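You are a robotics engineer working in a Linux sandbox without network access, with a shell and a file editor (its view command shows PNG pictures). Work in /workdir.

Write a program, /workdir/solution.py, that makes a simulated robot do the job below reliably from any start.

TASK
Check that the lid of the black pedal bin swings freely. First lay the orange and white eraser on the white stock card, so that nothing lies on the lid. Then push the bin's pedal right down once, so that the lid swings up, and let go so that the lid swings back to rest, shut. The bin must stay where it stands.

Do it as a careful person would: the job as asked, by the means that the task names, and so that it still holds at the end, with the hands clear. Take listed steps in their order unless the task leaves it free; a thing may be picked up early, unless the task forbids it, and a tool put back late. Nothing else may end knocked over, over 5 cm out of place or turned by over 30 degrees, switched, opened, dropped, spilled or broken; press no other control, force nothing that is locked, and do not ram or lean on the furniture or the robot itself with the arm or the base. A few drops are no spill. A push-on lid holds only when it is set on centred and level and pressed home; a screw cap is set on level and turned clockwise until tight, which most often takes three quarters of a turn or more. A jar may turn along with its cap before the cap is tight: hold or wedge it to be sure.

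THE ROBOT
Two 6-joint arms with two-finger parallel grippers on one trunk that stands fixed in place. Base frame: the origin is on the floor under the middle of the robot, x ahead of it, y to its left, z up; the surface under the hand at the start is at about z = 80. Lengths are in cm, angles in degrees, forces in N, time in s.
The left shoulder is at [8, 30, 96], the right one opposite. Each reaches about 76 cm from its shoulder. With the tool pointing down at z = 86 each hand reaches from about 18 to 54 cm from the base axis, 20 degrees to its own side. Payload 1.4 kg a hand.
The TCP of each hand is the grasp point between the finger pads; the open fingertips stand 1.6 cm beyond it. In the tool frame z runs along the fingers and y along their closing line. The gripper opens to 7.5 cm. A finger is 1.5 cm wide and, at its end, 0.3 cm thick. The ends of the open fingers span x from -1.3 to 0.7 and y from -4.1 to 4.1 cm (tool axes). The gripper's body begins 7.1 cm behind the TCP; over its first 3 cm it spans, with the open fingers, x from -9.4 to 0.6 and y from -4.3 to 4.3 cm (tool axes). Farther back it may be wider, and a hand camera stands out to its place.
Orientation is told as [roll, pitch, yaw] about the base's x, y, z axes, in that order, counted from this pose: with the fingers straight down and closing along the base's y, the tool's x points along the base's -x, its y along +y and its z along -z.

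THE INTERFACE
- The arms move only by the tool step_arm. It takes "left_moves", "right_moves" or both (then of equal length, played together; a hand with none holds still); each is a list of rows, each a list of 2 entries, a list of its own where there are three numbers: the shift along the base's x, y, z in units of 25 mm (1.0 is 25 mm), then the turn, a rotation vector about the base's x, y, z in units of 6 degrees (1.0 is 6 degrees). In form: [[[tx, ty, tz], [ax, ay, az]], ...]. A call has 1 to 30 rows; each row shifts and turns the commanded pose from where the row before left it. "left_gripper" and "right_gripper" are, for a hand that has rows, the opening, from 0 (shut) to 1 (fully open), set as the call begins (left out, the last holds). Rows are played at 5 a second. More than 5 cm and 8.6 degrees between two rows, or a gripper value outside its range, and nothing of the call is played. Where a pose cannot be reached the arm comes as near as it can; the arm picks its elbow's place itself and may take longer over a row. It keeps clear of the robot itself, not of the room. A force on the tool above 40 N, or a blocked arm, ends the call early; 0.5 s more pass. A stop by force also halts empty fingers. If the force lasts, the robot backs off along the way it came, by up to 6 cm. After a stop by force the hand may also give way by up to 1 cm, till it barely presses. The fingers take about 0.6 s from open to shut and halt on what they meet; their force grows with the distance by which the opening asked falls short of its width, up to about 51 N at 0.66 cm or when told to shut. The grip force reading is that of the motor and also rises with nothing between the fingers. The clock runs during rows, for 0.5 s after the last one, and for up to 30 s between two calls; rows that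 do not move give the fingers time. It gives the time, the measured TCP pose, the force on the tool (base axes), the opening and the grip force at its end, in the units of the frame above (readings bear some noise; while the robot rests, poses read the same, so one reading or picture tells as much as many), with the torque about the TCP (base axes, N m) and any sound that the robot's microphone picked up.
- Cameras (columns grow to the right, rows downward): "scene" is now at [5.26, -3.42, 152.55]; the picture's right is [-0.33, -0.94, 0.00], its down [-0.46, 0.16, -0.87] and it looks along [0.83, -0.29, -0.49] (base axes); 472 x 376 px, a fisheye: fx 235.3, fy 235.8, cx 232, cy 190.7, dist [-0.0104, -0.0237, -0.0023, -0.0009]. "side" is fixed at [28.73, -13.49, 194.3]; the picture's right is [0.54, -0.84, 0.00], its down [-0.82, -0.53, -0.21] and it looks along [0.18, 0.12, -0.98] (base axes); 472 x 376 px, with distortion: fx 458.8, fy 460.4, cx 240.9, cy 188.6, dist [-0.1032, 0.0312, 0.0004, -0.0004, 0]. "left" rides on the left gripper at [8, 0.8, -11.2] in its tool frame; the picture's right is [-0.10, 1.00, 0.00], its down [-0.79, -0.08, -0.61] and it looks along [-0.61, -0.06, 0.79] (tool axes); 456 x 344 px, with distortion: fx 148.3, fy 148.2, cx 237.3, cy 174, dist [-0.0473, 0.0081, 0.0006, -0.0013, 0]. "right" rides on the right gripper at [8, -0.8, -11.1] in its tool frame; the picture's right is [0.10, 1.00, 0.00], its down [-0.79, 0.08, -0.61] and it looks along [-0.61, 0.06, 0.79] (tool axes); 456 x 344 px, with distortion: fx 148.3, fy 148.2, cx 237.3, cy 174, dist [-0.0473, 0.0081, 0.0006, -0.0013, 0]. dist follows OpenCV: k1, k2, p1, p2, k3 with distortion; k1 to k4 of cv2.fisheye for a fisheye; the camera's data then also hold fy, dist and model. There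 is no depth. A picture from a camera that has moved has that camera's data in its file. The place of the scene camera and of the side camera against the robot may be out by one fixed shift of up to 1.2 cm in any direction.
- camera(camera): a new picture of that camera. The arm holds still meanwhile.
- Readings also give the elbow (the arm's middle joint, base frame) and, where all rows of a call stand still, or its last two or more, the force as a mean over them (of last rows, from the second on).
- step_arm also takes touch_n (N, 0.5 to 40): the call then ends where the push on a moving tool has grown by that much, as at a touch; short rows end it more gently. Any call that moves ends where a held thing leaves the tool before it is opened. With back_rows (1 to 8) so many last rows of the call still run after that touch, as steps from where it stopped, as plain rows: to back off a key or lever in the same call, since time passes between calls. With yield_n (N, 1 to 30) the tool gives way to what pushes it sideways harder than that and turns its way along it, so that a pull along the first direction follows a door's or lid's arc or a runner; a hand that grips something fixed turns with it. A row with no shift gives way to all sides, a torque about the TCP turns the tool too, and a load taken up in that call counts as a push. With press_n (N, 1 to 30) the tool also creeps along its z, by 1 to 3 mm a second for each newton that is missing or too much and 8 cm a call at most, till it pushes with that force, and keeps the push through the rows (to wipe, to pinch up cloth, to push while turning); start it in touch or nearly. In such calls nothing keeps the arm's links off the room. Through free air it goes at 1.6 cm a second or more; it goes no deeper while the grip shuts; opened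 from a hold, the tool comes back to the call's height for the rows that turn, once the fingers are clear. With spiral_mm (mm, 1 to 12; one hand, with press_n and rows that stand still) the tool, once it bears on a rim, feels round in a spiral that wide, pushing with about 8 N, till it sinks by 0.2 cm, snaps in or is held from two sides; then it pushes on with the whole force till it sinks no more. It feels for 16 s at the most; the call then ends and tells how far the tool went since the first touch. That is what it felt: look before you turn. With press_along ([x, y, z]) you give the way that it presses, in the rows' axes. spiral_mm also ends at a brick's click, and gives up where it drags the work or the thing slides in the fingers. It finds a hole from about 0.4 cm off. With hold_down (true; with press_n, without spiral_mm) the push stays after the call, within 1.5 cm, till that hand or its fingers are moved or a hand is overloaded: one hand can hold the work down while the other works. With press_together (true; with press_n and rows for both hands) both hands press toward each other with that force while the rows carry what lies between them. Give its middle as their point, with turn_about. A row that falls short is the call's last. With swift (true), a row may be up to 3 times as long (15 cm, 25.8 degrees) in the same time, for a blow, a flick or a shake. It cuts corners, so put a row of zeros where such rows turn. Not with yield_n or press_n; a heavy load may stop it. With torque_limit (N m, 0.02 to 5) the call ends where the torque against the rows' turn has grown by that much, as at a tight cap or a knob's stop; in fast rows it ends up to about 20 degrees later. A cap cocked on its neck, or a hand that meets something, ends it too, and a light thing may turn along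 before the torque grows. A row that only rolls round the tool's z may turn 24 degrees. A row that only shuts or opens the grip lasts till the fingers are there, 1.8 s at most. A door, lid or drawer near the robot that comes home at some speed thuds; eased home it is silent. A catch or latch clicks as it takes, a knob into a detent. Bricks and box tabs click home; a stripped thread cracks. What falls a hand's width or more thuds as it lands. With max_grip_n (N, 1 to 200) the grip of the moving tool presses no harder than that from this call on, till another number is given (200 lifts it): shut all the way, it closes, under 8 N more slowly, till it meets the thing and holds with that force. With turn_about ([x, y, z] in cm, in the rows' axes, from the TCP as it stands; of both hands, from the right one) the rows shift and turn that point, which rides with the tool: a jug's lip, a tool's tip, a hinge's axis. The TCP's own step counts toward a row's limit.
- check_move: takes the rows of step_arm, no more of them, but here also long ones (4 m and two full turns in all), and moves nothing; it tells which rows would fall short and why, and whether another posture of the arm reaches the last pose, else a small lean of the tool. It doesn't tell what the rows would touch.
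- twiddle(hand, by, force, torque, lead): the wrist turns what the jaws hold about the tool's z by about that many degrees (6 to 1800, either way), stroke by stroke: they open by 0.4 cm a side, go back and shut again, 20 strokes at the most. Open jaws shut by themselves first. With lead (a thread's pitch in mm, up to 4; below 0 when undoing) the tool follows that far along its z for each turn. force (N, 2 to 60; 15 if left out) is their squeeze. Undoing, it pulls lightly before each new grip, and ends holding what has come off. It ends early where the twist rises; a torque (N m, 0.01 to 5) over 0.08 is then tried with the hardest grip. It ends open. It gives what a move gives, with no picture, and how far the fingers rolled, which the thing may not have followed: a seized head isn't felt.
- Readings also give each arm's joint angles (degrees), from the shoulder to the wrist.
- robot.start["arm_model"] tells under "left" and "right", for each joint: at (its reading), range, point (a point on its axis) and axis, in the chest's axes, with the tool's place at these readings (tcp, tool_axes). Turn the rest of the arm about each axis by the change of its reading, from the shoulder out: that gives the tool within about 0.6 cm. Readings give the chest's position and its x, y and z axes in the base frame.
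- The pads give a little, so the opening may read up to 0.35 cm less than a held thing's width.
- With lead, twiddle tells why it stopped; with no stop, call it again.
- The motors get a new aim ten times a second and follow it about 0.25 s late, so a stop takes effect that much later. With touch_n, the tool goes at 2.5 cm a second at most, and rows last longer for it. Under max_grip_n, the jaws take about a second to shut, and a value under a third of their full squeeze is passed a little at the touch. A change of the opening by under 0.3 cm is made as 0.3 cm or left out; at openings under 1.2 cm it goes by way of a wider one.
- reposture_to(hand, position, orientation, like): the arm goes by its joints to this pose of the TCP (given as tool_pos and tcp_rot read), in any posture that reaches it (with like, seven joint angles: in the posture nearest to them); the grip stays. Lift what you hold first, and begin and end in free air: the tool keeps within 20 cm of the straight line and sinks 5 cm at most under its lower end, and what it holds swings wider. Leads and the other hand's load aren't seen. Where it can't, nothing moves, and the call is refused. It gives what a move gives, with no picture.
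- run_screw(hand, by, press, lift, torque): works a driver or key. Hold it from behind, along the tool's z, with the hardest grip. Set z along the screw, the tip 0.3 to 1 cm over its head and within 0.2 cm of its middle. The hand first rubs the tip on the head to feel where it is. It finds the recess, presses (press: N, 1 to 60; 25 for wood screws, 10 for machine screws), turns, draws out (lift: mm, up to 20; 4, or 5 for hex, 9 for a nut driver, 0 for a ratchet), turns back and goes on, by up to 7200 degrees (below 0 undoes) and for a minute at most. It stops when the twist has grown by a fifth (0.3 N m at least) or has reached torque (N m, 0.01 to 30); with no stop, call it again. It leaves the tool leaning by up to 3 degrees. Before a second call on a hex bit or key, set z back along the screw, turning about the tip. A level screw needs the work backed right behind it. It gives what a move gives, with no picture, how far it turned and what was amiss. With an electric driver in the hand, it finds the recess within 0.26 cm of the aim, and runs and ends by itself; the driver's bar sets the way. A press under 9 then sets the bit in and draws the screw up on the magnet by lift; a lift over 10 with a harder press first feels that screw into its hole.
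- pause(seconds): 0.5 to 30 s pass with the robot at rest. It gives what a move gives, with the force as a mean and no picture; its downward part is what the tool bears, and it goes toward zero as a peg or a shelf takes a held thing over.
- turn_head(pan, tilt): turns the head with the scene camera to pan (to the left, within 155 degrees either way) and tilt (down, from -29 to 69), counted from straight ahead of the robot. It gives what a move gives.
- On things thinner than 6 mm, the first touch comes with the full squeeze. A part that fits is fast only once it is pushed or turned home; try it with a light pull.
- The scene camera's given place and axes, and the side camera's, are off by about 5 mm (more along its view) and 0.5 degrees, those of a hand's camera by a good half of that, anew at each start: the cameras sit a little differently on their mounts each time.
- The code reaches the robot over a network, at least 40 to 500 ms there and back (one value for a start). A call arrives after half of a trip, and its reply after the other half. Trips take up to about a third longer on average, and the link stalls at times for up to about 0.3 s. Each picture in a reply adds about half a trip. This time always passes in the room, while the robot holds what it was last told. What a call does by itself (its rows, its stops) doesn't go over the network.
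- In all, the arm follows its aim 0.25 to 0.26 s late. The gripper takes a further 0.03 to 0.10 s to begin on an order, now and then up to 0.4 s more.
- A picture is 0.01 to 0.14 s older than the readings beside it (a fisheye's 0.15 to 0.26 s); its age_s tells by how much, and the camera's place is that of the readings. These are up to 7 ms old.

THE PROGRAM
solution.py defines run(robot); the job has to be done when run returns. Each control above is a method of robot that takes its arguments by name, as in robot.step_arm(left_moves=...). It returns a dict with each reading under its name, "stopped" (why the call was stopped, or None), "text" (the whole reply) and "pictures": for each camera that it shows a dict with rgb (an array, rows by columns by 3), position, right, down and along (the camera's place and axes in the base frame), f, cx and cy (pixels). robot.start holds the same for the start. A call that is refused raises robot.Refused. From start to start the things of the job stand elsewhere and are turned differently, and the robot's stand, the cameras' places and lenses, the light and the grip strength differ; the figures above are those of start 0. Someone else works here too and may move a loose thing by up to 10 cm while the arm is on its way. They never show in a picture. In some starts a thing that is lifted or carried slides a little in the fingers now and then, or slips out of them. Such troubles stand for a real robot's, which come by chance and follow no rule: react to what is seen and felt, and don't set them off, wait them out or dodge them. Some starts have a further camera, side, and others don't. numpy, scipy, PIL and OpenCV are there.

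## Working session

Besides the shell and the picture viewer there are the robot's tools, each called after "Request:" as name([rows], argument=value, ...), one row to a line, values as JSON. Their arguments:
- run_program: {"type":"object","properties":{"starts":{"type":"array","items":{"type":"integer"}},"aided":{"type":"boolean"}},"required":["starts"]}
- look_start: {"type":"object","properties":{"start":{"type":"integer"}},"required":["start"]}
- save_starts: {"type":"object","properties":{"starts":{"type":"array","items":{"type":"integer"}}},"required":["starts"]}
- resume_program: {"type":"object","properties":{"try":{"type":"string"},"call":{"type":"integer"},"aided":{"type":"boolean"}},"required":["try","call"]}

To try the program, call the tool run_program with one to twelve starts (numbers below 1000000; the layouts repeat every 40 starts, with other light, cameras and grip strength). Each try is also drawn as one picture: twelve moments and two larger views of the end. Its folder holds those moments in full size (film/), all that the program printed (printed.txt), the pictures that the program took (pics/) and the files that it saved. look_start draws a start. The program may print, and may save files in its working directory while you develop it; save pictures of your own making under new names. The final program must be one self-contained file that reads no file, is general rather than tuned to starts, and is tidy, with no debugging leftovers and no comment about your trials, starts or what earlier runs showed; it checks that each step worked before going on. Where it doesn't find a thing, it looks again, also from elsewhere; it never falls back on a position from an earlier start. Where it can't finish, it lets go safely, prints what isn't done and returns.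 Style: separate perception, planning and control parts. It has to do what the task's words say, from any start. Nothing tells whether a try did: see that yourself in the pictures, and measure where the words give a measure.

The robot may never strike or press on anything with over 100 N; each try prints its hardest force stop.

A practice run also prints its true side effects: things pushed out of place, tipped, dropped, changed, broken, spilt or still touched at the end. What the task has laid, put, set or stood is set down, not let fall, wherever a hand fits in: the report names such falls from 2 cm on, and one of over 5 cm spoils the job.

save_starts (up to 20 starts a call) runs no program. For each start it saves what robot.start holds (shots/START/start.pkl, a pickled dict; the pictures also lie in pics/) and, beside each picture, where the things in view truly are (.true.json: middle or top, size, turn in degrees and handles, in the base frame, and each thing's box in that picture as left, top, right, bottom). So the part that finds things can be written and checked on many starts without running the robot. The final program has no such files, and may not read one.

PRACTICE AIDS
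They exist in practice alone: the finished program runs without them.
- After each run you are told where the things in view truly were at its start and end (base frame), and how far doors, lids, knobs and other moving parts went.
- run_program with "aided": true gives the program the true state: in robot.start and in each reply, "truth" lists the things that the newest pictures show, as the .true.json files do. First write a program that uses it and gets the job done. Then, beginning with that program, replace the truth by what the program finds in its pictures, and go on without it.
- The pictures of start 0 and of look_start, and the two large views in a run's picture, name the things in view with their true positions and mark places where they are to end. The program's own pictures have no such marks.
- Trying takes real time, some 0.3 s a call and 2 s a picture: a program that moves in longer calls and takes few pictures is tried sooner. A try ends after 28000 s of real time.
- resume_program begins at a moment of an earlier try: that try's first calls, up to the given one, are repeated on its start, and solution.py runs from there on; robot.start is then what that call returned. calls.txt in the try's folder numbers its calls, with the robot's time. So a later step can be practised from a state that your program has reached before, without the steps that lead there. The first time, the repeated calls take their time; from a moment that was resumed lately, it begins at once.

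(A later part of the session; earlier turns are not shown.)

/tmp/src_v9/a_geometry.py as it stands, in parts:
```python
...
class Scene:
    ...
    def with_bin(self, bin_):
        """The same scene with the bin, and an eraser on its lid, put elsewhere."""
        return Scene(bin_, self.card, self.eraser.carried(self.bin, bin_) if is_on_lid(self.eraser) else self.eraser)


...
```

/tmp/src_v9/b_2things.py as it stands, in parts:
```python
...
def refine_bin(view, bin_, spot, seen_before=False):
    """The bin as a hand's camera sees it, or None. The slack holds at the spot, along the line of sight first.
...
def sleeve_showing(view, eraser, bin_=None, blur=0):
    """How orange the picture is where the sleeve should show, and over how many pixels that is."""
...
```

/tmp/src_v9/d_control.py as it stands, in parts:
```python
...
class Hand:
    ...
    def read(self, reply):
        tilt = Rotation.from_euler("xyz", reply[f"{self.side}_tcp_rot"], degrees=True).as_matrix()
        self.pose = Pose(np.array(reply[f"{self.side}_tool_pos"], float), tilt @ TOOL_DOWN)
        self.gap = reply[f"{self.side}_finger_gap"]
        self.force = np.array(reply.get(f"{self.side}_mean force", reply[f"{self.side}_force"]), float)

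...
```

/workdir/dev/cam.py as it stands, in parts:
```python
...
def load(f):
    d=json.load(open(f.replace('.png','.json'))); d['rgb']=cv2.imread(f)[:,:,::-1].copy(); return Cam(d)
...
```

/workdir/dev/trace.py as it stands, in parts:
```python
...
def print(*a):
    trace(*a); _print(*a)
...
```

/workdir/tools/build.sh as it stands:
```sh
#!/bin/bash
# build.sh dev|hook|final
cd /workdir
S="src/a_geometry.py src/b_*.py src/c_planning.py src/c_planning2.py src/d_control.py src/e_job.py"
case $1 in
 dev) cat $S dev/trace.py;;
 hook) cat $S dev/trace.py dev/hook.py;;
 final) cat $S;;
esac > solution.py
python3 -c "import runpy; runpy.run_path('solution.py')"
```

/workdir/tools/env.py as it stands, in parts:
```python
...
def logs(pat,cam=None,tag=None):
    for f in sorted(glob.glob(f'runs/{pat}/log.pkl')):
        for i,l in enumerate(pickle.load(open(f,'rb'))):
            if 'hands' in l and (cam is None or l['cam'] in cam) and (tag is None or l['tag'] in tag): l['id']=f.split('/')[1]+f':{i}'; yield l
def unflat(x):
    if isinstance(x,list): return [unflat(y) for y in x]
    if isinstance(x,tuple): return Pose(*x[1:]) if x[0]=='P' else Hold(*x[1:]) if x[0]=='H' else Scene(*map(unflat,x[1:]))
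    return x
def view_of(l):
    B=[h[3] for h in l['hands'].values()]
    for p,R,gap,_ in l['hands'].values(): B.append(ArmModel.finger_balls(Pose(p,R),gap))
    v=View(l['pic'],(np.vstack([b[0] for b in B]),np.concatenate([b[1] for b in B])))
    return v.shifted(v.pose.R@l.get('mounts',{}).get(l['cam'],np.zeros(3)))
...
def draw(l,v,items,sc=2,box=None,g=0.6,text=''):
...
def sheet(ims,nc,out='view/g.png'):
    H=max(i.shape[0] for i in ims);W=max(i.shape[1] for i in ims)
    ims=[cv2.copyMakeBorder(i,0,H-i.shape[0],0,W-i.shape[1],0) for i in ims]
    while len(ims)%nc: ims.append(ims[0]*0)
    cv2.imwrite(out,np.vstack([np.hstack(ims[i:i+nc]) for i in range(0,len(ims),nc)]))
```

```bash
cd /workdir; cat src/b_3eyes.py
```

```text
def has_moved(before, after):
    """Whether the eraser lies elsewhere against the bin in one scene than in the other."""
    if before is None or before.eraser is None or after.eraser is None:
        return True
    eraser = before.with_bin(after.bin).eraser
    return np.linalg.norm(eraser.p - after.eraser.p) > 1.2 or abs(wrap(eraser.yaw - after.eraser.yaw)) > 15


class Eyes:
    """Takes pictures and finds the things in them.

    The head finds them on the table. A hand's camera then finds them as that arm reckons places,
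    which takes out the centimetres by which the arm's readings are off.
    """
    HEAD_AIMS = ((-5, 45), (15, 52), (-25, 52), (0, 30))
    HEAD_SLACK, HAND_SLACK = (0.05, 0.05), (1.0, 2.5)

    def __init__(self, robot, hands):
        self.robot, self.hands = robot, hands
        self.mount_errors = {side: mount_error(View(robot.start["pictures"][side], hand.balls()), hand.pose, hand.gap)
                             for side, hand in hands.items()}
        self.fixed_cameras = ["side"] if "side" in robot.start["pictures"] else []
        self.head_aim = None
        self.head_place = np.array(robot.start["pictures"]["scene"]["position"], float)
        self.head_error = 0.0
        self.overview = None
        self.surveyed = None
        self.seen_twice = False

    def view(self, camera):
        balls = joined([hand.balls() for hand in self.hands.values()])
        view = View(self.robot.camera(camera=camera)["pictures"][camera], balls)
        return view.shifted(view.pose.R @ self.mount_errors.get(camera, np.zeros(3)))

    def head_view(self, head_aim=None):
        head_aim = head_aim or self.head_aim
        if head_aim != self.head_aim:
            self.robot.turn_head(pan=head_aim[0], tilt=head_aim[1])
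            self.robot.pause(seconds=0.5)
            self.head_aim = head_aim
        return self.view("scene").shifted(self.head_error * UP)

    def overviews(self):
        """Views of the whole table, each with the bin, and with the camera's height set right by the bin."""
        for camera in (self.HEAD_AIMS[0], *self.fixed_cameras, *self.HEAD_AIMS[1:]):
            fixed = camera in self.fixed_cameras
            view = self.view(camera) if fixed else self.head_view(camera)
            bin_ = find_bin(view)
            if bin_:
                error = TABLE_Z - bin_.p[2]
                self.head_error += 0.0 if fixed else error
                yield view.shifted(error * UP), bin_.shifted(error * UP)

    def survey(self, expected=None):
        """The scene from above, from more angles where something is missing. What doesn't show is None in it."""
        card = eraser = found_bin = None
        for view, bin_ in self.overviews():
            card = find_card_anywhere(view, bin_, self.HEAD_SLACK) or card
            seen = find_eraser(view, Scene(bin_, card, expected), self.HEAD_SLACK)
            if seen or eraser is None:
                self.overview, found_bin, eraser = view, bin_, seen
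            if card and eraser:
                break
        if found_bin is None:
            raise Setback("the bin isn't to be seen")
        before, self.surveyed = self.surveyed, Scene(found_bin, card, eraser)
        self.seen_twice = not has_moved(before, self.surveyed)
        return self.surveyed

    def look_around(self, hand, scene):
        """Seeks what is missing from the scene on the table, with a hand's camera."""
        view = self.view(hand.side)
        scene = replace(scene, card=scene.card or find_card_anywhere(view, scene.bin, self.HAND_SLACK))
        return replace(scene, eraser=scene.eraser or find_eraser(view, scene, self.HAND_SLACK))

    def look_at_lid(self, hand, scene):
        """From where the hand's camera has the whole lid in view."""
        bin_ = refine_bin(self.view(hand.side), scene.bin, scene.eraser.p)
        if bin_ is None:
            raise Setback("the hand's camera doesn't make out the lid")
        return scene.with_bin(bin_)

    def orange_from_above(self):
        views = [self.head_view(), *map(self.view, self.fixed_cameras)]
        return [orange_on_lid(view, self.surveyed.bin) for view in views]

    def check_unmoved(self, orange_before):
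        """The arm may hide the eraser's place on the lid, but no orange may show anywhere else on it."""
        for (before, _), (now, pixel_area) in zip(orange_before, self.orange_from_above()):
            apart = np.linalg.norm(now[:, None] - before, axis=2).min(axis=1, initial=np.inf)
            if len(before) and (apart > 0.8).sum() * pixel_area > 0.5:
                raise Setback("the eraser isn't where it was")

    def look_at_eraser(self, hand, scene):
        """From close by. On the lid it shows only from the side, so there the lid tells most of its place."""
        view = self.view(hand.side)
        if is_on_lid(scene.eraser):
            scene = scene.with_bin(refine_bin(view, scene.bin, scene.eraser.p, seen_before=True) or scene.bin)
        elif seen := find_eraser_by_card(view, scene, self.HAND_SLACK) or find_eraser(view, scene, self.HAND_SLACK):
            return replace(scene, eraser=seen)
        purity, area = sleeve_showing(view, scene.eraser, scene.bin, blur=3)
        if area > 80 and purity < 0.35 and not self.seen_twice:
            raise Setback("the eraser isn't where it was")
        if area > 80 and purity > 0.35:
            sight = upright(scene.eraser.p, heading_of(scene.eraser.p - view.pose.p))
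            fit = Fit(view, ERASER, scene.eraser, (0.2, 0.5, 0.2, 0.5, 0.5, 2), sight, scene.bin)
            return replace(scene, eraser=fit.near())
        return scene

    def sees_print(self, hand, scene):
        """Whether the eraser, as that hand's camera has just shown it on the table, lies printed face up."""
        return not is_on_edge(scene.eraser) and print_depth(self.view(hand.side), scene.eraser) > PRINT_DEPTH

    def look_at_card(self, hand, scene, hold):
        """The scene with the card as the hand's camera shows it, and how the eraser sits in that hand."""
        view = self.view(hand.side)
        card = (find_card(view, scene.bin, scene.card, 13, self.HAND_SLACK)
                or find_card(self.head_view(), scene.bin, scene.card, 13, self.HEAD_SLACK))
        if not hold.endwise:
            pads = Pose(hand.pose.to_base(PADS), hand.pose.R @ aim(0, hold.lean).T)
            hold = find_held_eraser(view.with_arms(), pads, hold)
        return replace(scene, card=card or scene.card), hold

    def look_at_pedal(self, hand, bin_, seen_before):
        return refine_bin(self.view(hand.side), bin_, pedal_spot(bin_), seen_before)

    def lid_angle(self):
        return lid_angle(self.head_view(self.HEAD_AIMS[0]), self.surveyed.bin)

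    def clutter_at(self, point):
        return clutter(self.overview, point)
```

```bash
cd /workdir; tools/build.sh final; cat src/b_2things.py
```

```text
def turned(profile):
    return np.array([radius * level(angle) + z * UP for radius, z in profile for angle in range(0, 360, 9)])


def eraser_part(start, end):
    half = ERASER_SIZE / 2
    return box_corners([start, -half[1], -half[2]], [end, half[1], half[2]])


TAB = Solid(box_corners(*LID_TAB), "dark", 12)
LID = [Solid(turned(LID_PROFILE), "dark", 80), TAB]
PEDAL_PLATE = Solid(box_corners(*PEDAL), "dark", 30)
BIN = [Solid(turned([*LID_PROFILE, (BIN_RADIUS, RIM_BOTTOM)]), "dark", 140), TAB, PEDAL_PLATE,
       Solid(turned(BODY_PROFILE), "dark", 160), Solid(turned(FOOT_PROFILE), "dark", 60)]
CARD = [Solid(box_corners([*-CARD_SIZE / 2, -0.05], [*CARD_SIZE / 2, 0.05]), "white", 48)]
SLEEVE_START = ERASER_SIZE[0] / 2 - SLEEVE_LENGTH
SLEEVE_MIDDLE = np.array([SLEEVE_START + SLEEVE_LENGTH / 2, 0.0, 0.0])
ERASER = [Solid(eraser_part(SLEEVE_START, ERASER_SIZE[0] / 2), "orange", 32, lambda n: np.abs(n[:, 0]) > 0.5),
          Solid(eraser_part(-ERASER_SIZE[0] / 2, SLEEVE_START), "white", 20, lambda n: n[:, 0] > 0.5)]
WORK_AREA = np.array([(24.0, -48.0), (78.0, 48.0)])
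PRINT_DEPTH = 0.06
WIDE_SLACK, NARROW_SLACK = (1.5, 1.5, 1.5, 3, 3, 2), (0.5, 0.5, 0.6, 1, 1.5, 1)


def in_work_area(points):
    return ((points[..., :2] > WORK_AREA[0]) & (points[..., :2] < WORK_AREA[1])).all(axis=-1)


def best_of(view, solids, poses, needed):
    score, pose = max(((support(view, solids, pose), pose) for pose in poses), key=lambda s: s[0], default=(0, None))
    return pose if score > needed else None


def mount_error(view, tool, gap):
    """How far a hand's camera sits from its given place, in its own axes, as the open fingers show it."""
    fingers = [Solid((FINGER + [0, gap / 2, 0]) * [1, side, 1], "dark", 30) for side in (-1, 1)]
    seen, merit = Fit(view.with_arms(), fingers, tool, (0.3, 0.25, 0.3, 0.01, 0.01, 0.01), tool).anywhere()
    return (tool.p - seen.p) @ view.pose.R if merit > 0.4 else np.zeros(3)


def find_bin(view):
    """The bin anywhere on the table, in a picture from above; its height takes up the camera's error."""
    shifts, places, scores = grid(np.arange(-6, 6, 1.5), np.arange(-6, 6, 1.5), [0]), [], []
    for middle in grid(np.arange(44, 70, 12), np.arange(-36, 37, 12), [TABLE_Z]):
        bin_ = upright(middle, 180)
        scores.append(Outline.of(BIN, bin_, view).contrast(view, bin_, 4.0, shifts))
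        places.append(middle + shifts)
    places, fits = np.vstack(places), []
    for index in peaks(np.concatenate(scores), places, 3, 4.0):
        bin_ = Fit(view, BIN, upright(places[index], 180), (2, 2, 1.2, 0.01, 0.01, 0.01)).near()
        turns = [upright(bin_.p, yaw) for yaw in sorted(range(120, 241, 10), key=lambda yaw: abs(yaw - 180))]
        bin_ = max(turns, key=lambda pose: support(view, BIN, pose) - 0.0004 * abs(wrap(pose.yaw - 180)))
        fits.append(Fit(view, BIN, bin_, (1, 1, 1, 0.01, 0.01, 2)).near())
    return best_of(view, BIN, fits, 0.4)


def refine_bin(view, bin_, spot, seen_before=False):
    """The bin as a hand's camera sees it, or None. The slack holds at the spot, along the line of sight first.

    A wrist may sag so much that the spot lies far above or below its expected place. Unless the picture bears out
    the last look, the search therefore starts at several heights.
    """
    anchor = upright(spot, heading_of(spot - view.pose.p))
    fits = [Fit(view, BIN, bin_, NARROW_SLACK, anchor).anywhere()] if seen_before else []
    for rise in () if fits and fits[0][1] > 0.24 else (0.0, -3.0, 3.0):
        start = bin_.carried(anchor, Pose(spot + rise * UP, anchor.R @ turn_by([0, -1.2 * rise, 0])))
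        fit, merit = Fit(view, BIN, start, WIDE_SLACK, anchor.shifted(rise * UP)).anywhere()
        fits.append((fit, merit - 0.007 * abs(rise) - 0.06 * seen_before))
    bin_, merit = max(fits, key=lambda option: option[1])
    return bin_ if merit > 0.18 else None


def find_card(view, bin_, around, spread, slack):
    """The card on the table, within spread of a pose; slack is how far off the table's height and slope may be."""
    steps = np.arange(-spread, spread + 0.1, 1.3)
    places = grid(steps, steps, [0]) + [*around.p[:2], TABLE_Z]
    places = places[in_work_area(places) & view.shows(view.project(places))
                    & ~BIN[3].hides(bin_.to_local(view.pose.p), bin_.to_local(places))]
    if not len(places):
        return None
    turns = [upright([*around.p[:2], TABLE_Z], yaw) for yaw in range(0, 180, 12)]
    width = 1.0 + (0.6 + 0.6 * slack[0]) * view.scale_at(around.p)
    scores = np.array([Outline.of(CARD, card, view).contrast(view, card, width, places - card.p) for card in turns])
    starts = [Pose(places[index], turns[scores[:, index].argmax()].R)
              for index in peaks(scores.max(axis=0), places, 6, 2.5)]
    fits = [Fit(view, CARD, card, (1.5, 1.5, *slack, slack[1], 8)).anywhere()[0] for card in [around, *starts]]
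    return best_of(view, CARD, fits, 0.45)


def find_card_anywhere(view, bin_, slack):
    return find_card(view, bin_, upright([*WORK_AREA.mean(axis=0), TABLE_Z], 0), 48, slack)


def orange_spots(view):
    """The middle and the area of each orange patch."""
    labels, _ = ndimage.label(view.is_orange & (view.open > 0))
    for label, area in enumerate(np.bincount(labels.ravel())[1:], 1):
        if area >= 6:
            yield np.array(ndimage.center_of_mass(view.orange, labels, label))[::-1], area


def orange_on_lid(view, bin_):
    """A point for each orange pixel on the lid, and the area that such a pixel stands for."""
    top = bin_.to_base(LID_PROFILE[0, 1] * UP)
    points = view.at_height(np.argwhere(view.is_orange)[:, ::-1], top[2] + 1.0)
    return points[np.linalg.norm(points - top, axis=1) < CROWN_RADIUS + 4], view.scale_at(top) ** -2


def find_eraser(view, scene, slack):
    """The eraser on the lid, or flat or on its edge on the table; or None.

    On the card only its sleeve shows; there the scene's eraser, if it is near, tells which end is which.
    """
    def on_lid(point, yaw):
        return eraser_on_lid(scene.bin, point, yaw)

    def solids(eraser):
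        return ERASER[:1] if scene.card and is_over_card(eraser.p, scene.card) else ERASER

    def merit(eraser):
        off = np.linalg.norm(eraser.p - scene.eraser.p) if scene.eraser else np.inf
        like = 0.4 - 0.04 * off - 0.005 * min(abs(wrap(eraser.yaw - scene.eraser.yaw)), 80) if off < 7 else 0
        return support(view, solids(eraser), eraser, scene.bin) + like - 0.05 * is_on_edge(eraser)

    def fit(eraser, spread):
        return Fit(view, solids(eraser), eraser, (spread, spread, *slack, slack[1], 10), behind=scene.bin)

    def fits_at(point, seat):
        turns = [seat(point - SLEEVE_MIDDLE[0] * level(yaw), yaw) for yaw in range(0, 360, 15)]
        scores = np.array([merit(eraser) for eraser in turns])
        for index in peaks(scores, np.array([eraser.R[:, 0] for eraser in turns]), 3, 0.7):
            eraser = fit(turns[index], 0.8).near()
            yield on_lid(eraser.p, eraser.yaw) if seat is on_lid else eraser

    fits, seats = [], (eraser_on_table, eraser_on_edge)
    if scene.eraser and not is_on_lid(scene.eraser):
        fits += [fit(seat(scene.eraser.p, scene.eraser.yaw), 1.5).anywhere()[0] for seat in seats]
    for pixel, area in orange_spots(view):
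        point = view.at_height(pixel, lid_height(scene.bin, scene.bin.p) + 0.5)
        for _ in range(3):
            point = view.at_height(pixel, lid_height(scene.bin, point) + 0.8)
        starts = [(point, on_lid)]
        if np.linalg.norm((point - scene.bin.p)[:2]) > BIN_RADIUS or view.pose.p[2] < point[2] + 5:
            starts = [(view.at_height(pixel, seat(point, 0).p[2] + 0.2), seat) for seat in seats]
        for point, seat in starts:
            if in_work_area(point) and 1.5 < area / view.scale_at(point) ** 2 < 40:
                fits += fits_at(point, seat)
    fits = [eraser for eraser in fits if sleeve_showing(view, eraser, scene.bin)[0] > 0.45]
    eraser = max(fits, key=merit, default=None)
    return eraser if eraser and merit(eraser) > 0.55 else None


def find_eraser_by_card(view, scene, slack):
    """The eraser on or beside the card, which shows better than it does how high the table is; or None."""
    card = np.linalg.norm(scene.card.p - scene.eraser.p) < 9 and find_card(view, scene.bin, scene.card, 4, slack)
    if not card:
        return None
    flat = upright([*card.p[:2], TABLE_Z], card.yaw)
    eraser = find_eraser(view.placed(view.pose.carried(card, flat)), replace(scene, card=flat), (0.1, 0.1))
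    return eraser and eraser.carried(flat, card)


def find_held_eraser(view, pads, hold):
    """The hold as the hand's camera shows it, else as given. pads is where the hold has the eraser level."""
    def hold_of(eraser):
        nose = eraser.R @ level(hold.yaw)
        ahead, _, up = nose @ pads.R
        return replace(hold, lean=hold.lean + heading_of([ahead, -up]), ahead=(eraser.p - pads.p) @ nose)

    def merit(eraser):
        seen = hold_of(eraser)
        return support(view, ERASER, eraser) - 0.0015 * abs(seen.lean - hold.lean) - 0.02 * abs(seen.ahead - hold.ahead)

    shifts, options = grid(np.arange(-3.6, 3.7, 0.3), [0], (-1.0, -0.65, -0.3, 0.05)), []
    for droop in range(-132, 73, 8):
        axes = pads.R @ turn_by([0, droop, 0])
        eraser = Pose(pads.p, axes @ turn_by(hold.yaw * UP))
        scores = Outline.of(ERASER, eraser, view).contrast(view, eraser, 3.0, shifts @ axes.T)
        eraser = eraser.shifted(axes @ shifts[scores.argmax()])
        options.append(Fit(view, ERASER, eraser, (0.4, 0.3, 0.25, 0.5, 5, 0.5), eraser).near())
    options = [eraser for eraser in options if np.greater(sleeve_showing(view, eraser), (0.45, 80)).all()]
    eraser = max(options, key=merit, default=None)
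    return hold_of(eraser) if eraser and support(view, ERASER, eraser) > 0.55 else hold


def sleeve_showing(view, eraser, bin_=None, blur=0):
    """How orange the picture is where the sleeve should show, and over how many pixels that is."""
    sight = unit(eraser.to_local(view.pose.p) - SLEEVE_MIDDLE)
    along = np.linspace(-1.4, 1.4, 5)
    top = grid(along, (-0.6, 0, 0.6), [np.sign(sight[2]) * 0.6])
    side = grid(along, [np.sign(sight[1]) * 1.1], (-0.2, 0.2))
    points = eraser.to_base(np.vstack([top, side]) + SLEEVE_MIDDLE)
    faces = SLEEVE_LENGTH * ERASER_SIZE[1:] * np.abs(sight[:0:-1]) * view.scale_at(eraser.p) ** 2
    pixels = view.project(points)
    areas = np.repeat(faces / [len(top), len(side)], [len(top), len(side)]) * view.shows(pixels)
    if bin_:
        areas *= ~BIN[0].hides(bin_.to_local(view.pose.p), bin_.to_local(points))
    purity = ndimage.maximum_filter(view.purity, 2 * blur + 1)
    return float(view.sample(purity, pixels) @ areas / (areas.sum() + 1e-9)), float(areas.sum())


def print_depth(view, eraser):
    """How much less orange the sleeve's top is along its middle than to both sides. Only one face is printed."""
    across, along = np.linspace(-1.5, 1.5, 25), np.linspace(-1.1, 1.1, 12)
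    points = eraser.to_base(grid(along, across, [ERASER_SIZE[2] / 2]) + SLEEVE_MIDDLE)
    profile = view.sample(view.orange, view.project(points)).reshape(len(along), -1).mean(axis=0)
    sides = np.minimum(np.maximum.accumulate(profile), np.maximum.accumulate(profile[::-1])[::-1])
    return (sides - profile).max() / profile.max()


def lid_angle(view, bin_):
    """How far the lid stands open."""
    hinge, eye = bin_.to_base(HINGE), bin_.to_local(view.pose.p)

    def merit(angle):
        lid = bin_.carried(Pose(hinge, np.eye(3)), Pose(hinge, turn_by(-angle * bin_.R[:, 1])))
        outline = Outline.of(LID, lid, view)
        free = ~BIN[3].hides(eye, bin_.to_local(lid.to_base(outline.points)), reach=1e3)
        outline = Outline(outline.points[free], outline.ways[free], outline.layers[free])
        return outline.contrast(view, lid, 2.0) * free.sum() / (free.sum() + 8)

    return max(range(0, 95, 3), key=merit)


def clutter(view, point):
    """From 0 up: how much the picture shows other than bare table round a point."""
    pixels = view.project(grid(np.arange(-5, 5.1), np.arange(-5, 5.1), [0]) + [*point[:2], TABLE_Z])
    shades, clear_steps = (view.sample(layer, pixels) for layer in view.layers["dark"])
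    return float(2 * np.abs(shades - np.median(shades)).mean() / clear_steps.mean() + 1 - view.shows(pixels).mean())
```

```bash
cd /workdir; cat src/b_1fit.py; ls src; ls runs/*/log.pkl | wc -l; ls tools
```

```text
# ======================================================================================
# Perception
# ======================================================================================

WIDEST_RAY = 1.15
EDGE_WEIGHT = 0.5
SEARCH_REACH = 50
SEARCH_DRAWS = 4000


class View:
    """One picture with its camera.

    Its layers tell how dark, white and orange each pixel is, and how large a clear step is there.
    """

    def __init__(self, picture, arm_balls):
        left, _, right = np.linalg.svd(np.array([picture[axis] for axis in ("right", "down", "along")]).T)
        self.pose = Pose(np.array(picture["position"], float), left @ right)
        self.focal = np.array([picture["f"], picture.get("fy", picture["f"])])
        self.centre = np.array([picture["cx"], picture["cy"]])
        self.fisheye = picture.get("model") == "fisheye"
        self.dist = np.zeros(5)
        self.dist[:len(picture.get("dist", []))] = picture.get("dist", [])
        rgb = cv2.GaussianBlur(np.asarray(picture["rgb"], np.float32), (0, 0), 0.6)
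        red, green, blue = rgb.transpose(2, 0, 1)
        grey, white = rgb.mean(axis=2), rgb.min(axis=2)
        self.orange = np.clip(np.minimum((red - green) / 0.42, (green - blue) / 0.35), 0, None)
        self.purity = self.orange / (red + 15)
        self.is_orange = (self.orange > 25) & (self.purity > 0.5)
        self.layers = {"dark": (-grey, (cv2.GaussianBlur(grey, (0, 0), 5) + 12) / 3),
                       "white": (white, (cv2.GaussianBlur(white, (0, 0), 5) + 40) / 6),
                       "orange": (self.orange, np.full_like(grey, 70))}
        self.open = self.uncovered(*arm_balls)

    def placed(self, pose):
        view = copy(self)
        view.pose = pose
        return view

    def shifted(self, shift):
        return self.placed(self.pose.shifted(shift))

    def with_arms(self):
        """The same view, not leaving out the parts where the arms show."""
        view = copy(self)
        view.open = np.ones_like(self.open)
        return view

    def scale_at(self, point):
        """Pixels to the cm."""
        return self.focal[0] / np.linalg.norm(point - self.pose.p)

    def uncovered(self, centres, radii, step=4):
        """1 where no part of an arm shows, else 0."""
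        rows, columns = self.orange.shape
        grid = np.stack(np.meshgrid(np.arange(0, columns, step), np.arange(0, rows, step)), axis=-1)
        offsets = centres - self.pose.p
        distances = np.linalg.norm(offsets, axis=1)
        apart = distances > radii + 1.5
        edge = np.sqrt(distances[apart] ** 2 - radii[apart] ** 2)
        covered = (self.rays(grid + (step - 1) / 2) @ offsets[apart].T > edge).any(axis=-1)
        return np.kron(~covered, np.ones((step, step), np.float32))[:rows, :columns]

    def bend(self, angle):
        """How far from the picture's middle, in focal lengths, a ray at this angle to the axis shows."""
        k = self.dist
        if self.fisheye:
            return angle * np.polyval([*k[3::-1], 1], angle ** 2)
        return np.tan(angle) * np.polyval([k[4], k[1], k[0], 1], np.tan(angle) ** 2)

    def project(self, points):
        local = self.pose.to_local(points)
        aside = np.hypot(local[..., 0], local[..., 1]) + 1e-9
        angle = np.minimum(np.arctan2(aside, local[..., 2]), WIDEST_RAY)
        return self.centre + self.focal * local[..., :2] * (self.bend(angle) / aside)[..., None]

    def rays(self, pixels):
        flat = (np.asarray(pixels, float) - self.centre) / self.focal
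        aside = np.linalg.norm(flat, axis=-1, keepdims=True) + 1e-9
        angles = np.linspace(0, WIDEST_RAY, 400)
        angle = np.interp(aside, self.bend(angles), angles)
        return np.concatenate([flat / aside * np.sin(angle), np.cos(angle)], axis=-1) @ self.pose.R.T

    def at_height(self, pixels, z):
        rays = self.rays(pixels)
        return self.pose.p + rays * (z - self.pose.p[2]) / np.minimum(rays[..., 2:], -0.02)

    @staticmethod
    def sample(layer, pixels):
        return ndimage.map_coordinates(layer, [pixels[..., 1], pixels[..., 0]], order=1, mode="nearest")

    def shows(self, pixels):
        inside = ((pixels > 2) & (pixels < np.array(self.orange.shape[::-1]) - 3)).all(axis=-1)
        within_lens = np.linalg.norm((pixels - self.centre) / self.focal, axis=-1) < self.bend(WIDEST_RAY) - 0.03
        return inside & within_lens & (self.sample(self.open, pixels) > 0.5)


class Solid:
    """A convex shape that stands out in one layer of a picture, but for any faces left out."""

    def __init__(self, corners, layer, samples, left_out=None):
        hull = ConvexHull(corners)
        self.layer, self.samples, self.planes = layer, samples, hull.equations
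        self.triangles, self.neighbours = hull.points[hull.simplices], hull.neighbors.copy()
        sides = np.diff(self.triangles, axis=1)
        clockwise = (np.cross(sides[:, 0], sides[:, 1]) * self.planes[:, :3]).sum(1) < 0
        self.triangles[clockwise] = self.triangles[clockwise, ::-1]
        self.neighbours[clockwise] = self.neighbours[clockwise, ::-1]
        self.counted = ~left_out(self.planes[:, :3]) if left_out else np.ones(len(self.planes), bool)

    def outline(self, eye):
        """Points spread evenly round the shape as seen from the eye, and the outline's way at each."""
        facing = (self.planes[:, :3] @ eye + self.planes[:, 3] > 0) & self.counted
        face, corner = np.nonzero(facing[:, None] & ~facing[self.neighbours])
        if not len(face):
            return np.zeros((0, 3)), np.zeros((0, 3))
        starts, ends = self.triangles[face, (corner + 1) % 3], self.triangles[face, (corner + 2) % 3]
        lengths = np.linalg.norm(unit(ends - eye) - unit(starts - eye), axis=1) + 1e-9
        passed = np.cumsum(lengths)
        marks = (np.arange(self.samples) + 0.5) / self.samples * passed[-1]
        edge = np.searchsorted(passed, marks)
        way = (ends - starts)[edge]
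        return ends[edge] - way * ((passed[edge] - marks) / lengths[edge])[:, None], unit(way)

    def hides(self, eye, points, reach=1.0):
        """Which of the lines from the eye to the points, drawn out by reach, meet the shape."""
        height = self.planes[:, :3] @ eye + self.planes[:, 3]
        approach = (eye - points) @ self.planes[:, :3].T
        crossing = height / np.where(approach == 0, 1e-9, approach)
        enters = np.where(approach >= 0, crossing, 0).max(axis=1, initial=0)
        return enters < np.where(approach < 0, crossing, reach).min(axis=1, initial=reach)


@dataclass(frozen=True)
class Outline:
    """Points on a thing's outline in its own frame, the way along it, and the layer that shows each."""
    points: np.ndarray
    ways: np.ndarray
    layers: np.ndarray

    @staticmethod
    def of(solids, pose, view, behind=None):
        """Solids of one layer merge where they overlap; behind is a bin that may hide the thing."""
        eye, parts = pose.to_local(view.pose.p), []
        for solid in solids:
            points, ways = solid.outline(eye)
            keep = np.ones(len(points), bool)
            for other in solids:
                if other is not solid and other.layer == solid.layer:
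                    keep &= ~other.hides(eye, points, reach=1e3)
            for other in BIN if behind else ():
                keep &= ~other.hides(behind.to_local(view.pose.p), behind.to_local(pose.to_base(points) + 0.25 * UP))
            parts.append((points[keep], ways[keep], np.full(keep.sum(), solid.layer)))
        return Outline(*joined(parts))

    def in_picture(self, view, pose, shifts=np.zeros(3)):
        """The points' pixels and outward normals, with the thing at the pose, shifted in many ways at once."""
        points = pose.to_base(self.points) + shifts[..., None, :]
        pixels = view.project(points)
        along = unit(view.project(points + 0.05 * self.ways @ pose.R.T) - pixels + 1e-12)
        return pixels, along[..., ::-1] * [-1, 1]

    def steps(self, view, pixels, normals, width):
        """How much more each point's layer shows just inside than just outside, in clear steps."""
        steps = np.zeros(pixels.shape[:-1])
        for name in set(self.layers):
            mine = self.layers == name
            values, clear_step = view.layers[name]
            here, out = pixels[..., mine, :], width * normals[..., mine, :]
            step = view.sample(values, here - out) - view.sample(values, here + out)
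            steps[..., mine] = step / view.sample(clear_step, here)
        return steps

    def edges(self, view, pixels, normals, offsets):
        """How strong an edge along the outline lies at each offset from each point.

        The glossy bin may be lighter than what is behind it, and its gleams have soft borders:
        for it, sharpness counts more than the step's sign.
        """
        probes = pixels + offsets[..., None] * normals
        strength = self.steps(view, probes, normals, 1.0)
        if (self.layers == "dark").all():
            along = 2 * normals[..., ::-1] * [1, -1]
            fine = (strength + sum(self.steps(view, probes + s * along, normals, 1.0) for s in (-1, 1))) / 3
            sharp = np.abs(fine) - 0.3 * np.abs(self.steps(view, probes, normals, 4.0)) - 0.02
            strength = sharp * np.where(fine > 0, 4.0, 2.0)
        return np.clip(strength, 0, None) * view.shows(probes)

    def nearest_edges(self, view, pixels, normals, reach):
        """How far out along each normal the picture's edge lies, and how far that is to be trusted."""
        shares = np.linspace(-1, 1, 61)[:, None]
        offsets, each = shares * reach, np.arange(len(pixels))
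        strength = self.edges(view, pixels, normals, offsets)
        best = (np.sqrt(np.minimum(strength, 1.5)) * (1 - 0.4 * shares ** 2)).argmax(axis=0)
        crest = np.clip(strength - 0.6 * strength[best, each], 0, None) * (np.abs(offsets - offsets[best, each]) < 2)
        trust = np.clip(strength[best, each] / 0.4 - 0.25, 0, 1) * view.shows(pixels)
        return (crest * offsets).sum(0) / (crest.sum(0) + 1e-9), trust

    def likelihood(self, view, pixels, normals, reach):
        """For each whole offset up to reach, how like the thing's border it is: an edge, plain on its inside."""
        strength = self.edges(view, pixels, normals, np.arange(-reach - 12, reach + 1.0)[:, None])
        edge = strength / (strength + 0.3)
        inside = sum(edge[first:first + 2 * reach + 1] for first in range(8)) / 8
        return (ndimage.maximum_filter1d(edge, 3, axis=0)[12:] + edge[12:]) / 2 - 0.6 * inside

    def contrast(self, view, pose, width, shifts=np.zeros(3)):
        """From 0 to 1: how well the picture bears out the outline. Parts not in view count a little."""
        pixels, normals = self.in_picture(view, pose, shifts)
        steps = np.clip(self.steps(view, pixels, normals, width), -0.5, 1)
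        shown = view.shows(pixels)
        return (steps * shown).sum(-1) / (shown.sum(-1) + 0.15 * (~shown).sum(-1) + 1e-9)


class Fit:
    """Moves a thing till its outline lies on edges of the picture.

    slack holds how far it may be off along and about the anchor's axes; a change counts in these units.
    """

    def __init__(self, view, solids, pose, slack, anchor=None, behind=None):
        self.view, self.solids, self.pose, self.behind = view, solids, pose, behind
        self.slack, self.anchor = np.array(slack, float), anchor or upright(pose.p, 0)

    def moved(self, change):
        shift, turn = (change * self.slack).reshape(2, 3)
        return self.pose.carried(self.anchor, Pose(self.anchor.to_base(shift), self.anchor.R @ turn_by(turn)))

    def linearised(self, change):
        """The outline, its pixels and normals, and how far each part of a change takes them along these."""
        outline = Outline.of(self.solids, self.moved(change), self.view, self.behind)
        pixels, normals = outline.in_picture(self.view, self.moved(change))
        nudged = np.array([outline.in_picture(self.view, self.moved(change + 0.01 * axis))[0] for axis in np.eye(6)])
        return outline, pixels, normals, ((nudged - pixels) * normals).sum(2).T / 0.01

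    def settled(self, change, shares):
        """Follows the nearest edges, which are sought ever closer by."""
        for share in shares:
            outline, pixels, normals, slopes = self.linearised(change)
            reach = np.clip(share * np.linalg.norm(slopes, axis=1), 2.0, 36.0)
            misses, trust = outline.nearest_edges(self.view, pixels, normals, reach)
            step = np.zeros(6)
            for tolerance in (1.0, 0.6, 0.4, 0.4):
                weights = EDGE_WEIGHT * trust / (1 + ((misses - slopes @ step) / (tolerance * reach)) ** 2) ** 2
                weighted = slopes.T * weights / (1 + (0.2 * reach) ** 2)
                step = np.linalg.solve(weighted @ slopes + np.eye(6), weighted @ misses - change)
            change = change + step
        return change

    def near(self):
        return self.moved(self.settled(np.zeros(6), (1.0, 0.7, 0.45, 0.3, 0.15, 0.08)))

    def merits(self, likelihoods, shown, changes):
        return likelihoods @ shown / (shown.sum() + 0.3 * (~shown).sum() + 1e-9) - 0.006 * (changes ** 2).sum(-1)

    def merit(self, change):
        outline, pixels, normals, _ = self.linearised(change)
        return self.merits(outline.likelihood(self.view, pixels, normals, 0)[0], self.view.shows(pixels), change)

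    def guesses(self, count):
        """Changes that each lay four points on edges drawn by lot; the best of them that differ."""
        outline, pixels, normals, slopes = self.linearised(np.zeros(6))
        table, shown = outline.likelihood(self.view, pixels, normals, SEARCH_REACH), self.view.shows(pixels)
        offsets = np.arange(-SEARCH_REACH, SEARCH_REACH + 1.0)
        odds = np.clip(table, 0, None) ** 2 * (table >= ndimage.maximum_filter1d(table, 5, axis=0)) * shown
        odds *= np.exp(-0.5 * (offsets[:, None] / (1.5 * np.linalg.norm(slopes, axis=1) + 1)) ** 2)
        if not odds.any():
            return []
        lots = np.random.default_rng(0).choice(odds.size, (SEARCH_DRAWS, 4), p=odds.ravel() / odds.sum())
        rows, points = np.unravel_index(lots, odds.shape)
        drawn = slopes[points].transpose(0, 2, 1)
        changes = (drawn @ np.linalg.solve(slopes[points] @ drawn + 2 * np.eye(4), offsets[rows, None]))[..., 0]
        moves = changes @ slopes.T
        rows = np.clip(np.rint(moves).astype(int) + SEARCH_REACH, 0, 2 * SEARCH_REACH)
        scores = self.merits(ndimage.gaussian_filter1d(table, 1, axis=0)[rows, np.arange(len(pixels))], shown, changes)
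        return changes[peaks(scores + 1, moves[:, shown] / np.sqrt(shown.sum()), count, 3.0)]

    def anywhere(self):
        """The best of many fits within the slack, and its merit."""
        changes = [self.settled(guess, (0.4, 0.25, 0.15, 0.08, 0.08)) for guess in [np.zeros(6), *self.guesses(8)]]
        change = max(changes, key=self.merit)
        return self.moved(change), self.merit(change)


def support(view, solids, pose, behind=None):
    return float(Outline.of(solids, pose, view, behind).contrast(view, pose, 1.6))


def grid(*axes):
    return np.array(list(product(*axes)), float)


def peaks(scores, places, count, apart):
    """The indices of the best scores whose places lie apart."""
    scores, found = scores.copy(), []
    while len(found) < count and scores.max() > 0:
        found.append(int(scores.argmax()))
        scores[np.linalg.norm(places - places[found[-1]], axis=1) < apart] = 0
    return found
a_geometry.py
b_1fit.py
b_2things.py
b_3eyes.py
c_planning.py
c_planning2.py
d_control.py
e_job.py
123
build.sh
calib.py
e1.py
e2.py
e3.py
e4.py
e5.py
e6.py
ed.py
ends.py
env.py
grid.py
m1.py
m2.py
m3.py
mont.py
ov.py
p1.py
p2.py
p3.py
p4.py
p5.py
p6.py
q1.py
q2.py
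q3.py
q4.py
q5.py
q6.py
q7.py
q8.py
reach.py
replay.py
slides.py
summ.py
t1.py
t2.py
t3.py
t4.py
t5.py
t6.py
t7.py
tr.sh
tr2.sh
w1.py
w2.py
w3.py
w4.py
w5.py
w6.py
w7.py
w8.py
x1.py
x2.py
x3.py
x4.py
y1.py
y2.py
y3.py
y4.py
y5.py
y6.py
y7.py
z1.py
z2.py
z3.py
z4.py
```

```bash
cd /workdir; cat src/a_geometry.py | sed -n 1,400p | grep -v '^$' | head -210; cat runs/042_start478/pics/017_right.json
```

```text
"""Lay the eraser on the stock card, then work the pedal bin's lid once by its pedal.
Parts: models of the things, perception, planning, control, and the job itself.
Lengths are in cm, angles in degrees and forces in N, all in the robot's base frame.
"""
import heapq
from copy import copy
from dataclasses import dataclass, replace
from itertools import islice, product
import cv2
import numpy as np
from scipy import ndimage
from scipy.spatial import ConvexHull
from scipy.spatial.transform import Rotation
# ======================================================================================
# Models of the things
# ======================================================================================
UP = np.array([0.0, 0.0, 1.0])
TABLE_Z = 80.0
CARD_SIZE = np.array([12.7, 7.6])
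ERASER_SIZE = np.array([6.2, 2.2, 1.2])
SLEEVE_LENGTH = 3.95
# The end of a finger in the tool's frame, with y counted from its pad.
FINGER = np.array([(-0.45, 0.03, 1.6), (0.5, 0.03, 1.6), (0.5, 0.31, 1.6),
                   (-2.6, 0.03, -1.0), (0.5, 0.03, -1.0), (0.5, 0.83, -1.0)])
# The bin's own frame: origin under its middle, x out through the pedal.
# Beyond its crown the smooth lid is too steep for the eraser to stay on it.
BIN_RADIUS = 11.0
LID_PROFILE = np.array([(0.0, 38.95), (5.0, 38.6), (8.5, 37.55), (9.6, 36.9), (10.4, 36.1), (11.0, 35.1)])
CROWN_RADIUS = 4.5
RIM_BOTTOM = 32.9
BODY_PROFILE = [(10.4, 1.0), (10.8, 33.0)]
FOOT_PROFILE = [(10.9, 0.0), (10.9, 1.3)]
HINGE = np.array([-11.0, 0.0, 34.9])
LID_TAB = np.array([(10.5, -3.3, 34.75), (13.15, 3.3, 35.35)])
PEDAL = np.array([(11.3, -4.3, 3.4), (15.9, 4.3, 4.4)])
PEDAL_TRAVEL = 2.3
PRESS_RADIUS = 14.4
def unit(v):
    return v / np.linalg.norm(v, axis=-1, keepdims=True)
def wrap(angle, period=360.0):
    return (angle + period / 2) % period - period / 2
def turn_by(rotvec):
    return Rotation.from_rotvec(rotvec, degrees=True).as_matrix()
def turn_between(start, end):
    return Rotation.from_matrix(end @ start.T).as_rotvec(degrees=True)
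def level(heading):
    return np.array([np.cos(np.radians(heading)), np.sin(np.radians(heading)), 0.0])
def heading_of(v):
    return float(np.degrees(np.arctan2(v[1], v[0])))
def joined(groups):
    """Joins groups of arrays, such as the centres and radii of balls, part by part."""
    return tuple(np.concatenate(parts) for parts in zip(*groups))
def box_corners(low, high):
    return np.array(list(product(*zip(low, high))), float)
@dataclass(frozen=True)
class Pose:
    """A frame: its origin p and its axes as the columns of R."""
    p: np.ndarray
    R: np.ndarray
    def to_base(self, points):
        return np.asarray(points, float) @ self.R.T + self.p
    def to_local(self, points):
        return (np.asarray(points, float) - self.p) @ self.R
    def shifted(self, shift):
        return Pose(self.p + shift, self.R)
    def carried(self, old, new):
        """This frame, riding along with another that goes from old to new."""
        return Pose(new.to_base(old.to_local(self.p)), new.R @ old.R.T @ self.R)
    def toward(self, other, part):
        return Pose(self.p + part * (other.p - self.p),
                    turn_by(part * turn_between(self.R, other.R)) @ self.R)
    @property
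    def yaw(self):
        return heading_of(self.R[:, 0])
def upright(point, yaw):
    return Pose(np.array(point, float), turn_by(yaw * UP))
def tilt_to(normal):
    return Rotation.align_vectors([normal], [UP])[0].as_matrix()
def lid_height(bin_, point):
    radius = np.hypot(*(point - bin_.p)[:2])
    return bin_.p[2] + float(np.interp(radius, *LID_PROFILE.T))
def pedal_spot(bin_):
    return bin_.to_base([PRESS_RADIUS, 0, PEDAL[1, 2]])
def eraser_on_table(point, yaw):
    return upright([point[0], point[1], TABLE_Z + ERASER_SIZE[2] / 2], yaw)
def eraser_on_edge(point, yaw):
    return Pose(np.array([point[0], point[1], TABLE_Z + ERASER_SIZE[1] / 2]), turn_by(yaw * UP) @ turn_by([90, 0, 0]))
def is_on_edge(eraser):
    return eraser.R[2, 2] < 0.5
def laid_flat(eraser):
    """The eraser as it would lie flat on the same spot."""
    drop = (ERASER_SIZE[1] - ERASER_SIZE[2]) / 2
    return Pose(eraser.to_base([0, -drop, 0]), eraser.R @ turn_by([-90, 0, 0])) if is_on_edge(eraser) else eraser
def eraser_on_lid(bin_, point, yaw):
    slope = [lid_height(bin_, point - step) - lid_height(bin_, point + step) for step in np.eye(3)[:2]]
    normal = unit(np.array([*slope, 2.0]))
    centre = np.array([point[0], point[1], lid_height(bin_, point) + ERASER_SIZE[2] / 2])
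    return Pose(centre, tilt_to(normal) @ turn_by(yaw * UP))
def is_on_lid(eraser):
    return eraser.p[2] > TABLE_Z + LID_PROFILE[-1, 1] / 2
def is_over_card(point, card):
    return bool((np.abs(card.to_local(point)) < [*CARD_SIZE / 2, 3.0]).all())
def margin_on_card(eraser, card):
    """How far inside the card's edges the eraser's outermost corner lies."""
    corners = card.to_local(eraser.to_base(box_corners(-ERASER_SIZE / 2, ERASER_SIZE / 2)))
    return float((CARD_SIZE / 2 - np.abs(corners[:, :2])).min())
@dataclass(frozen=True)
class Scene:
    """Where the things are. The eraser's x axis points to its orange end."""
    bin: Pose
    card: Pose
    eraser: Pose
    def with_bin(self, bin_):
        """The same scene with the bin, and an eraser on its lid, put elsewhere."""
        return Scene(bin_, self.card, self.eraser.carried(self.bin, bin_) if is_on_lid(self.eraser) else self.eraser)
@dataclass(frozen=True)
class Hold:
    """How the eraser sits in a hand.
    It is level when the fingers have that lean, with its middle so far ahead of the pads, and its yaw is so much
    more than their heading.
    """
    side: str
    lean: float
    ahead: float
    yaw: float
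    @property
    def endwise(self):
        return abs(wrap(self.yaw, 180)) > 45
class Setback(Exception):
    """A step didn't work out."""
{"position": [41.08, -16.58, 118.83], "right": [-0.2327, 0.9693, -0.0793], "down": [-0.2495, 0.0193, 0.9682], "along": [0.94, 0.2451, 0.2373], "f": 148.3, "cx": 237.3, "cy": 174.0, "fy": 148.2, "dist": [-0.0473, 0.0081, 0.0006, -0.0013, 0], "model": "radial", "age_s": 0.032}
```

```bash
cd /workdir; cat > tools/n1.py <<'E'
exec(open('tools/env.py').read())
from PIL import Image
L=[l for l in logs('043_start478',tag=['look_at_eraser'])]
l=L[-1]; print(l['id'], l['pic']['position'])
sc=unflat(l['args'])[0]
ims=[]
for name in ('orig','failed'):
    l2=dict(l)
    if name=='failed':
        p=json.load(open('runs/042_start478/pics/017_right.json')); p['rgb']=np.array(Image.open('runs/042_start478/pics/017_right.png').convert('RGB')); l2['pic']=p
    v=view_of(l2)
    s=sc.with_bin(refine_bin(v,sc.bin,sc.eraser.p,seen_before=True) or sc.bin)
    print(name,s.eraser.p,sleeve_showing(v,s.eraser,s.bin,3),sleeve_showing(v,s.eraser,s.bin,0))
    ims.append(draw(l2,v,[(BIN[:1],s.bin,(0,255,0)),(ERASER,s.eraser,(255,0,255))],sc=5,box=(170,110,310,190)))
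    o=np.zeros_like(l2['pic']['rgb']); o[v.is_orange]=255
    ims.append(cv2.resize(o[110:190,170:310],None,fx=5,fy=5,interpolation=0))
    pickle.dump(l2,open(f'/tmp/l478_{name}.pkl','wb'))
sheet(ims,2)
E
python3 tools/n1.py
```

```text
043_start478:7 [ 41.09 -16.52 119.14]
orig [ 55.25 -14.21 119.09] (0.38047681748279183, 64.72329423549286) (0.02000824608227058, 64.72329423549286)
failed [ 55.54 -13.77 119.09] (0.0, 77.76768298255963) (0.0, 77.76768298255963)
```

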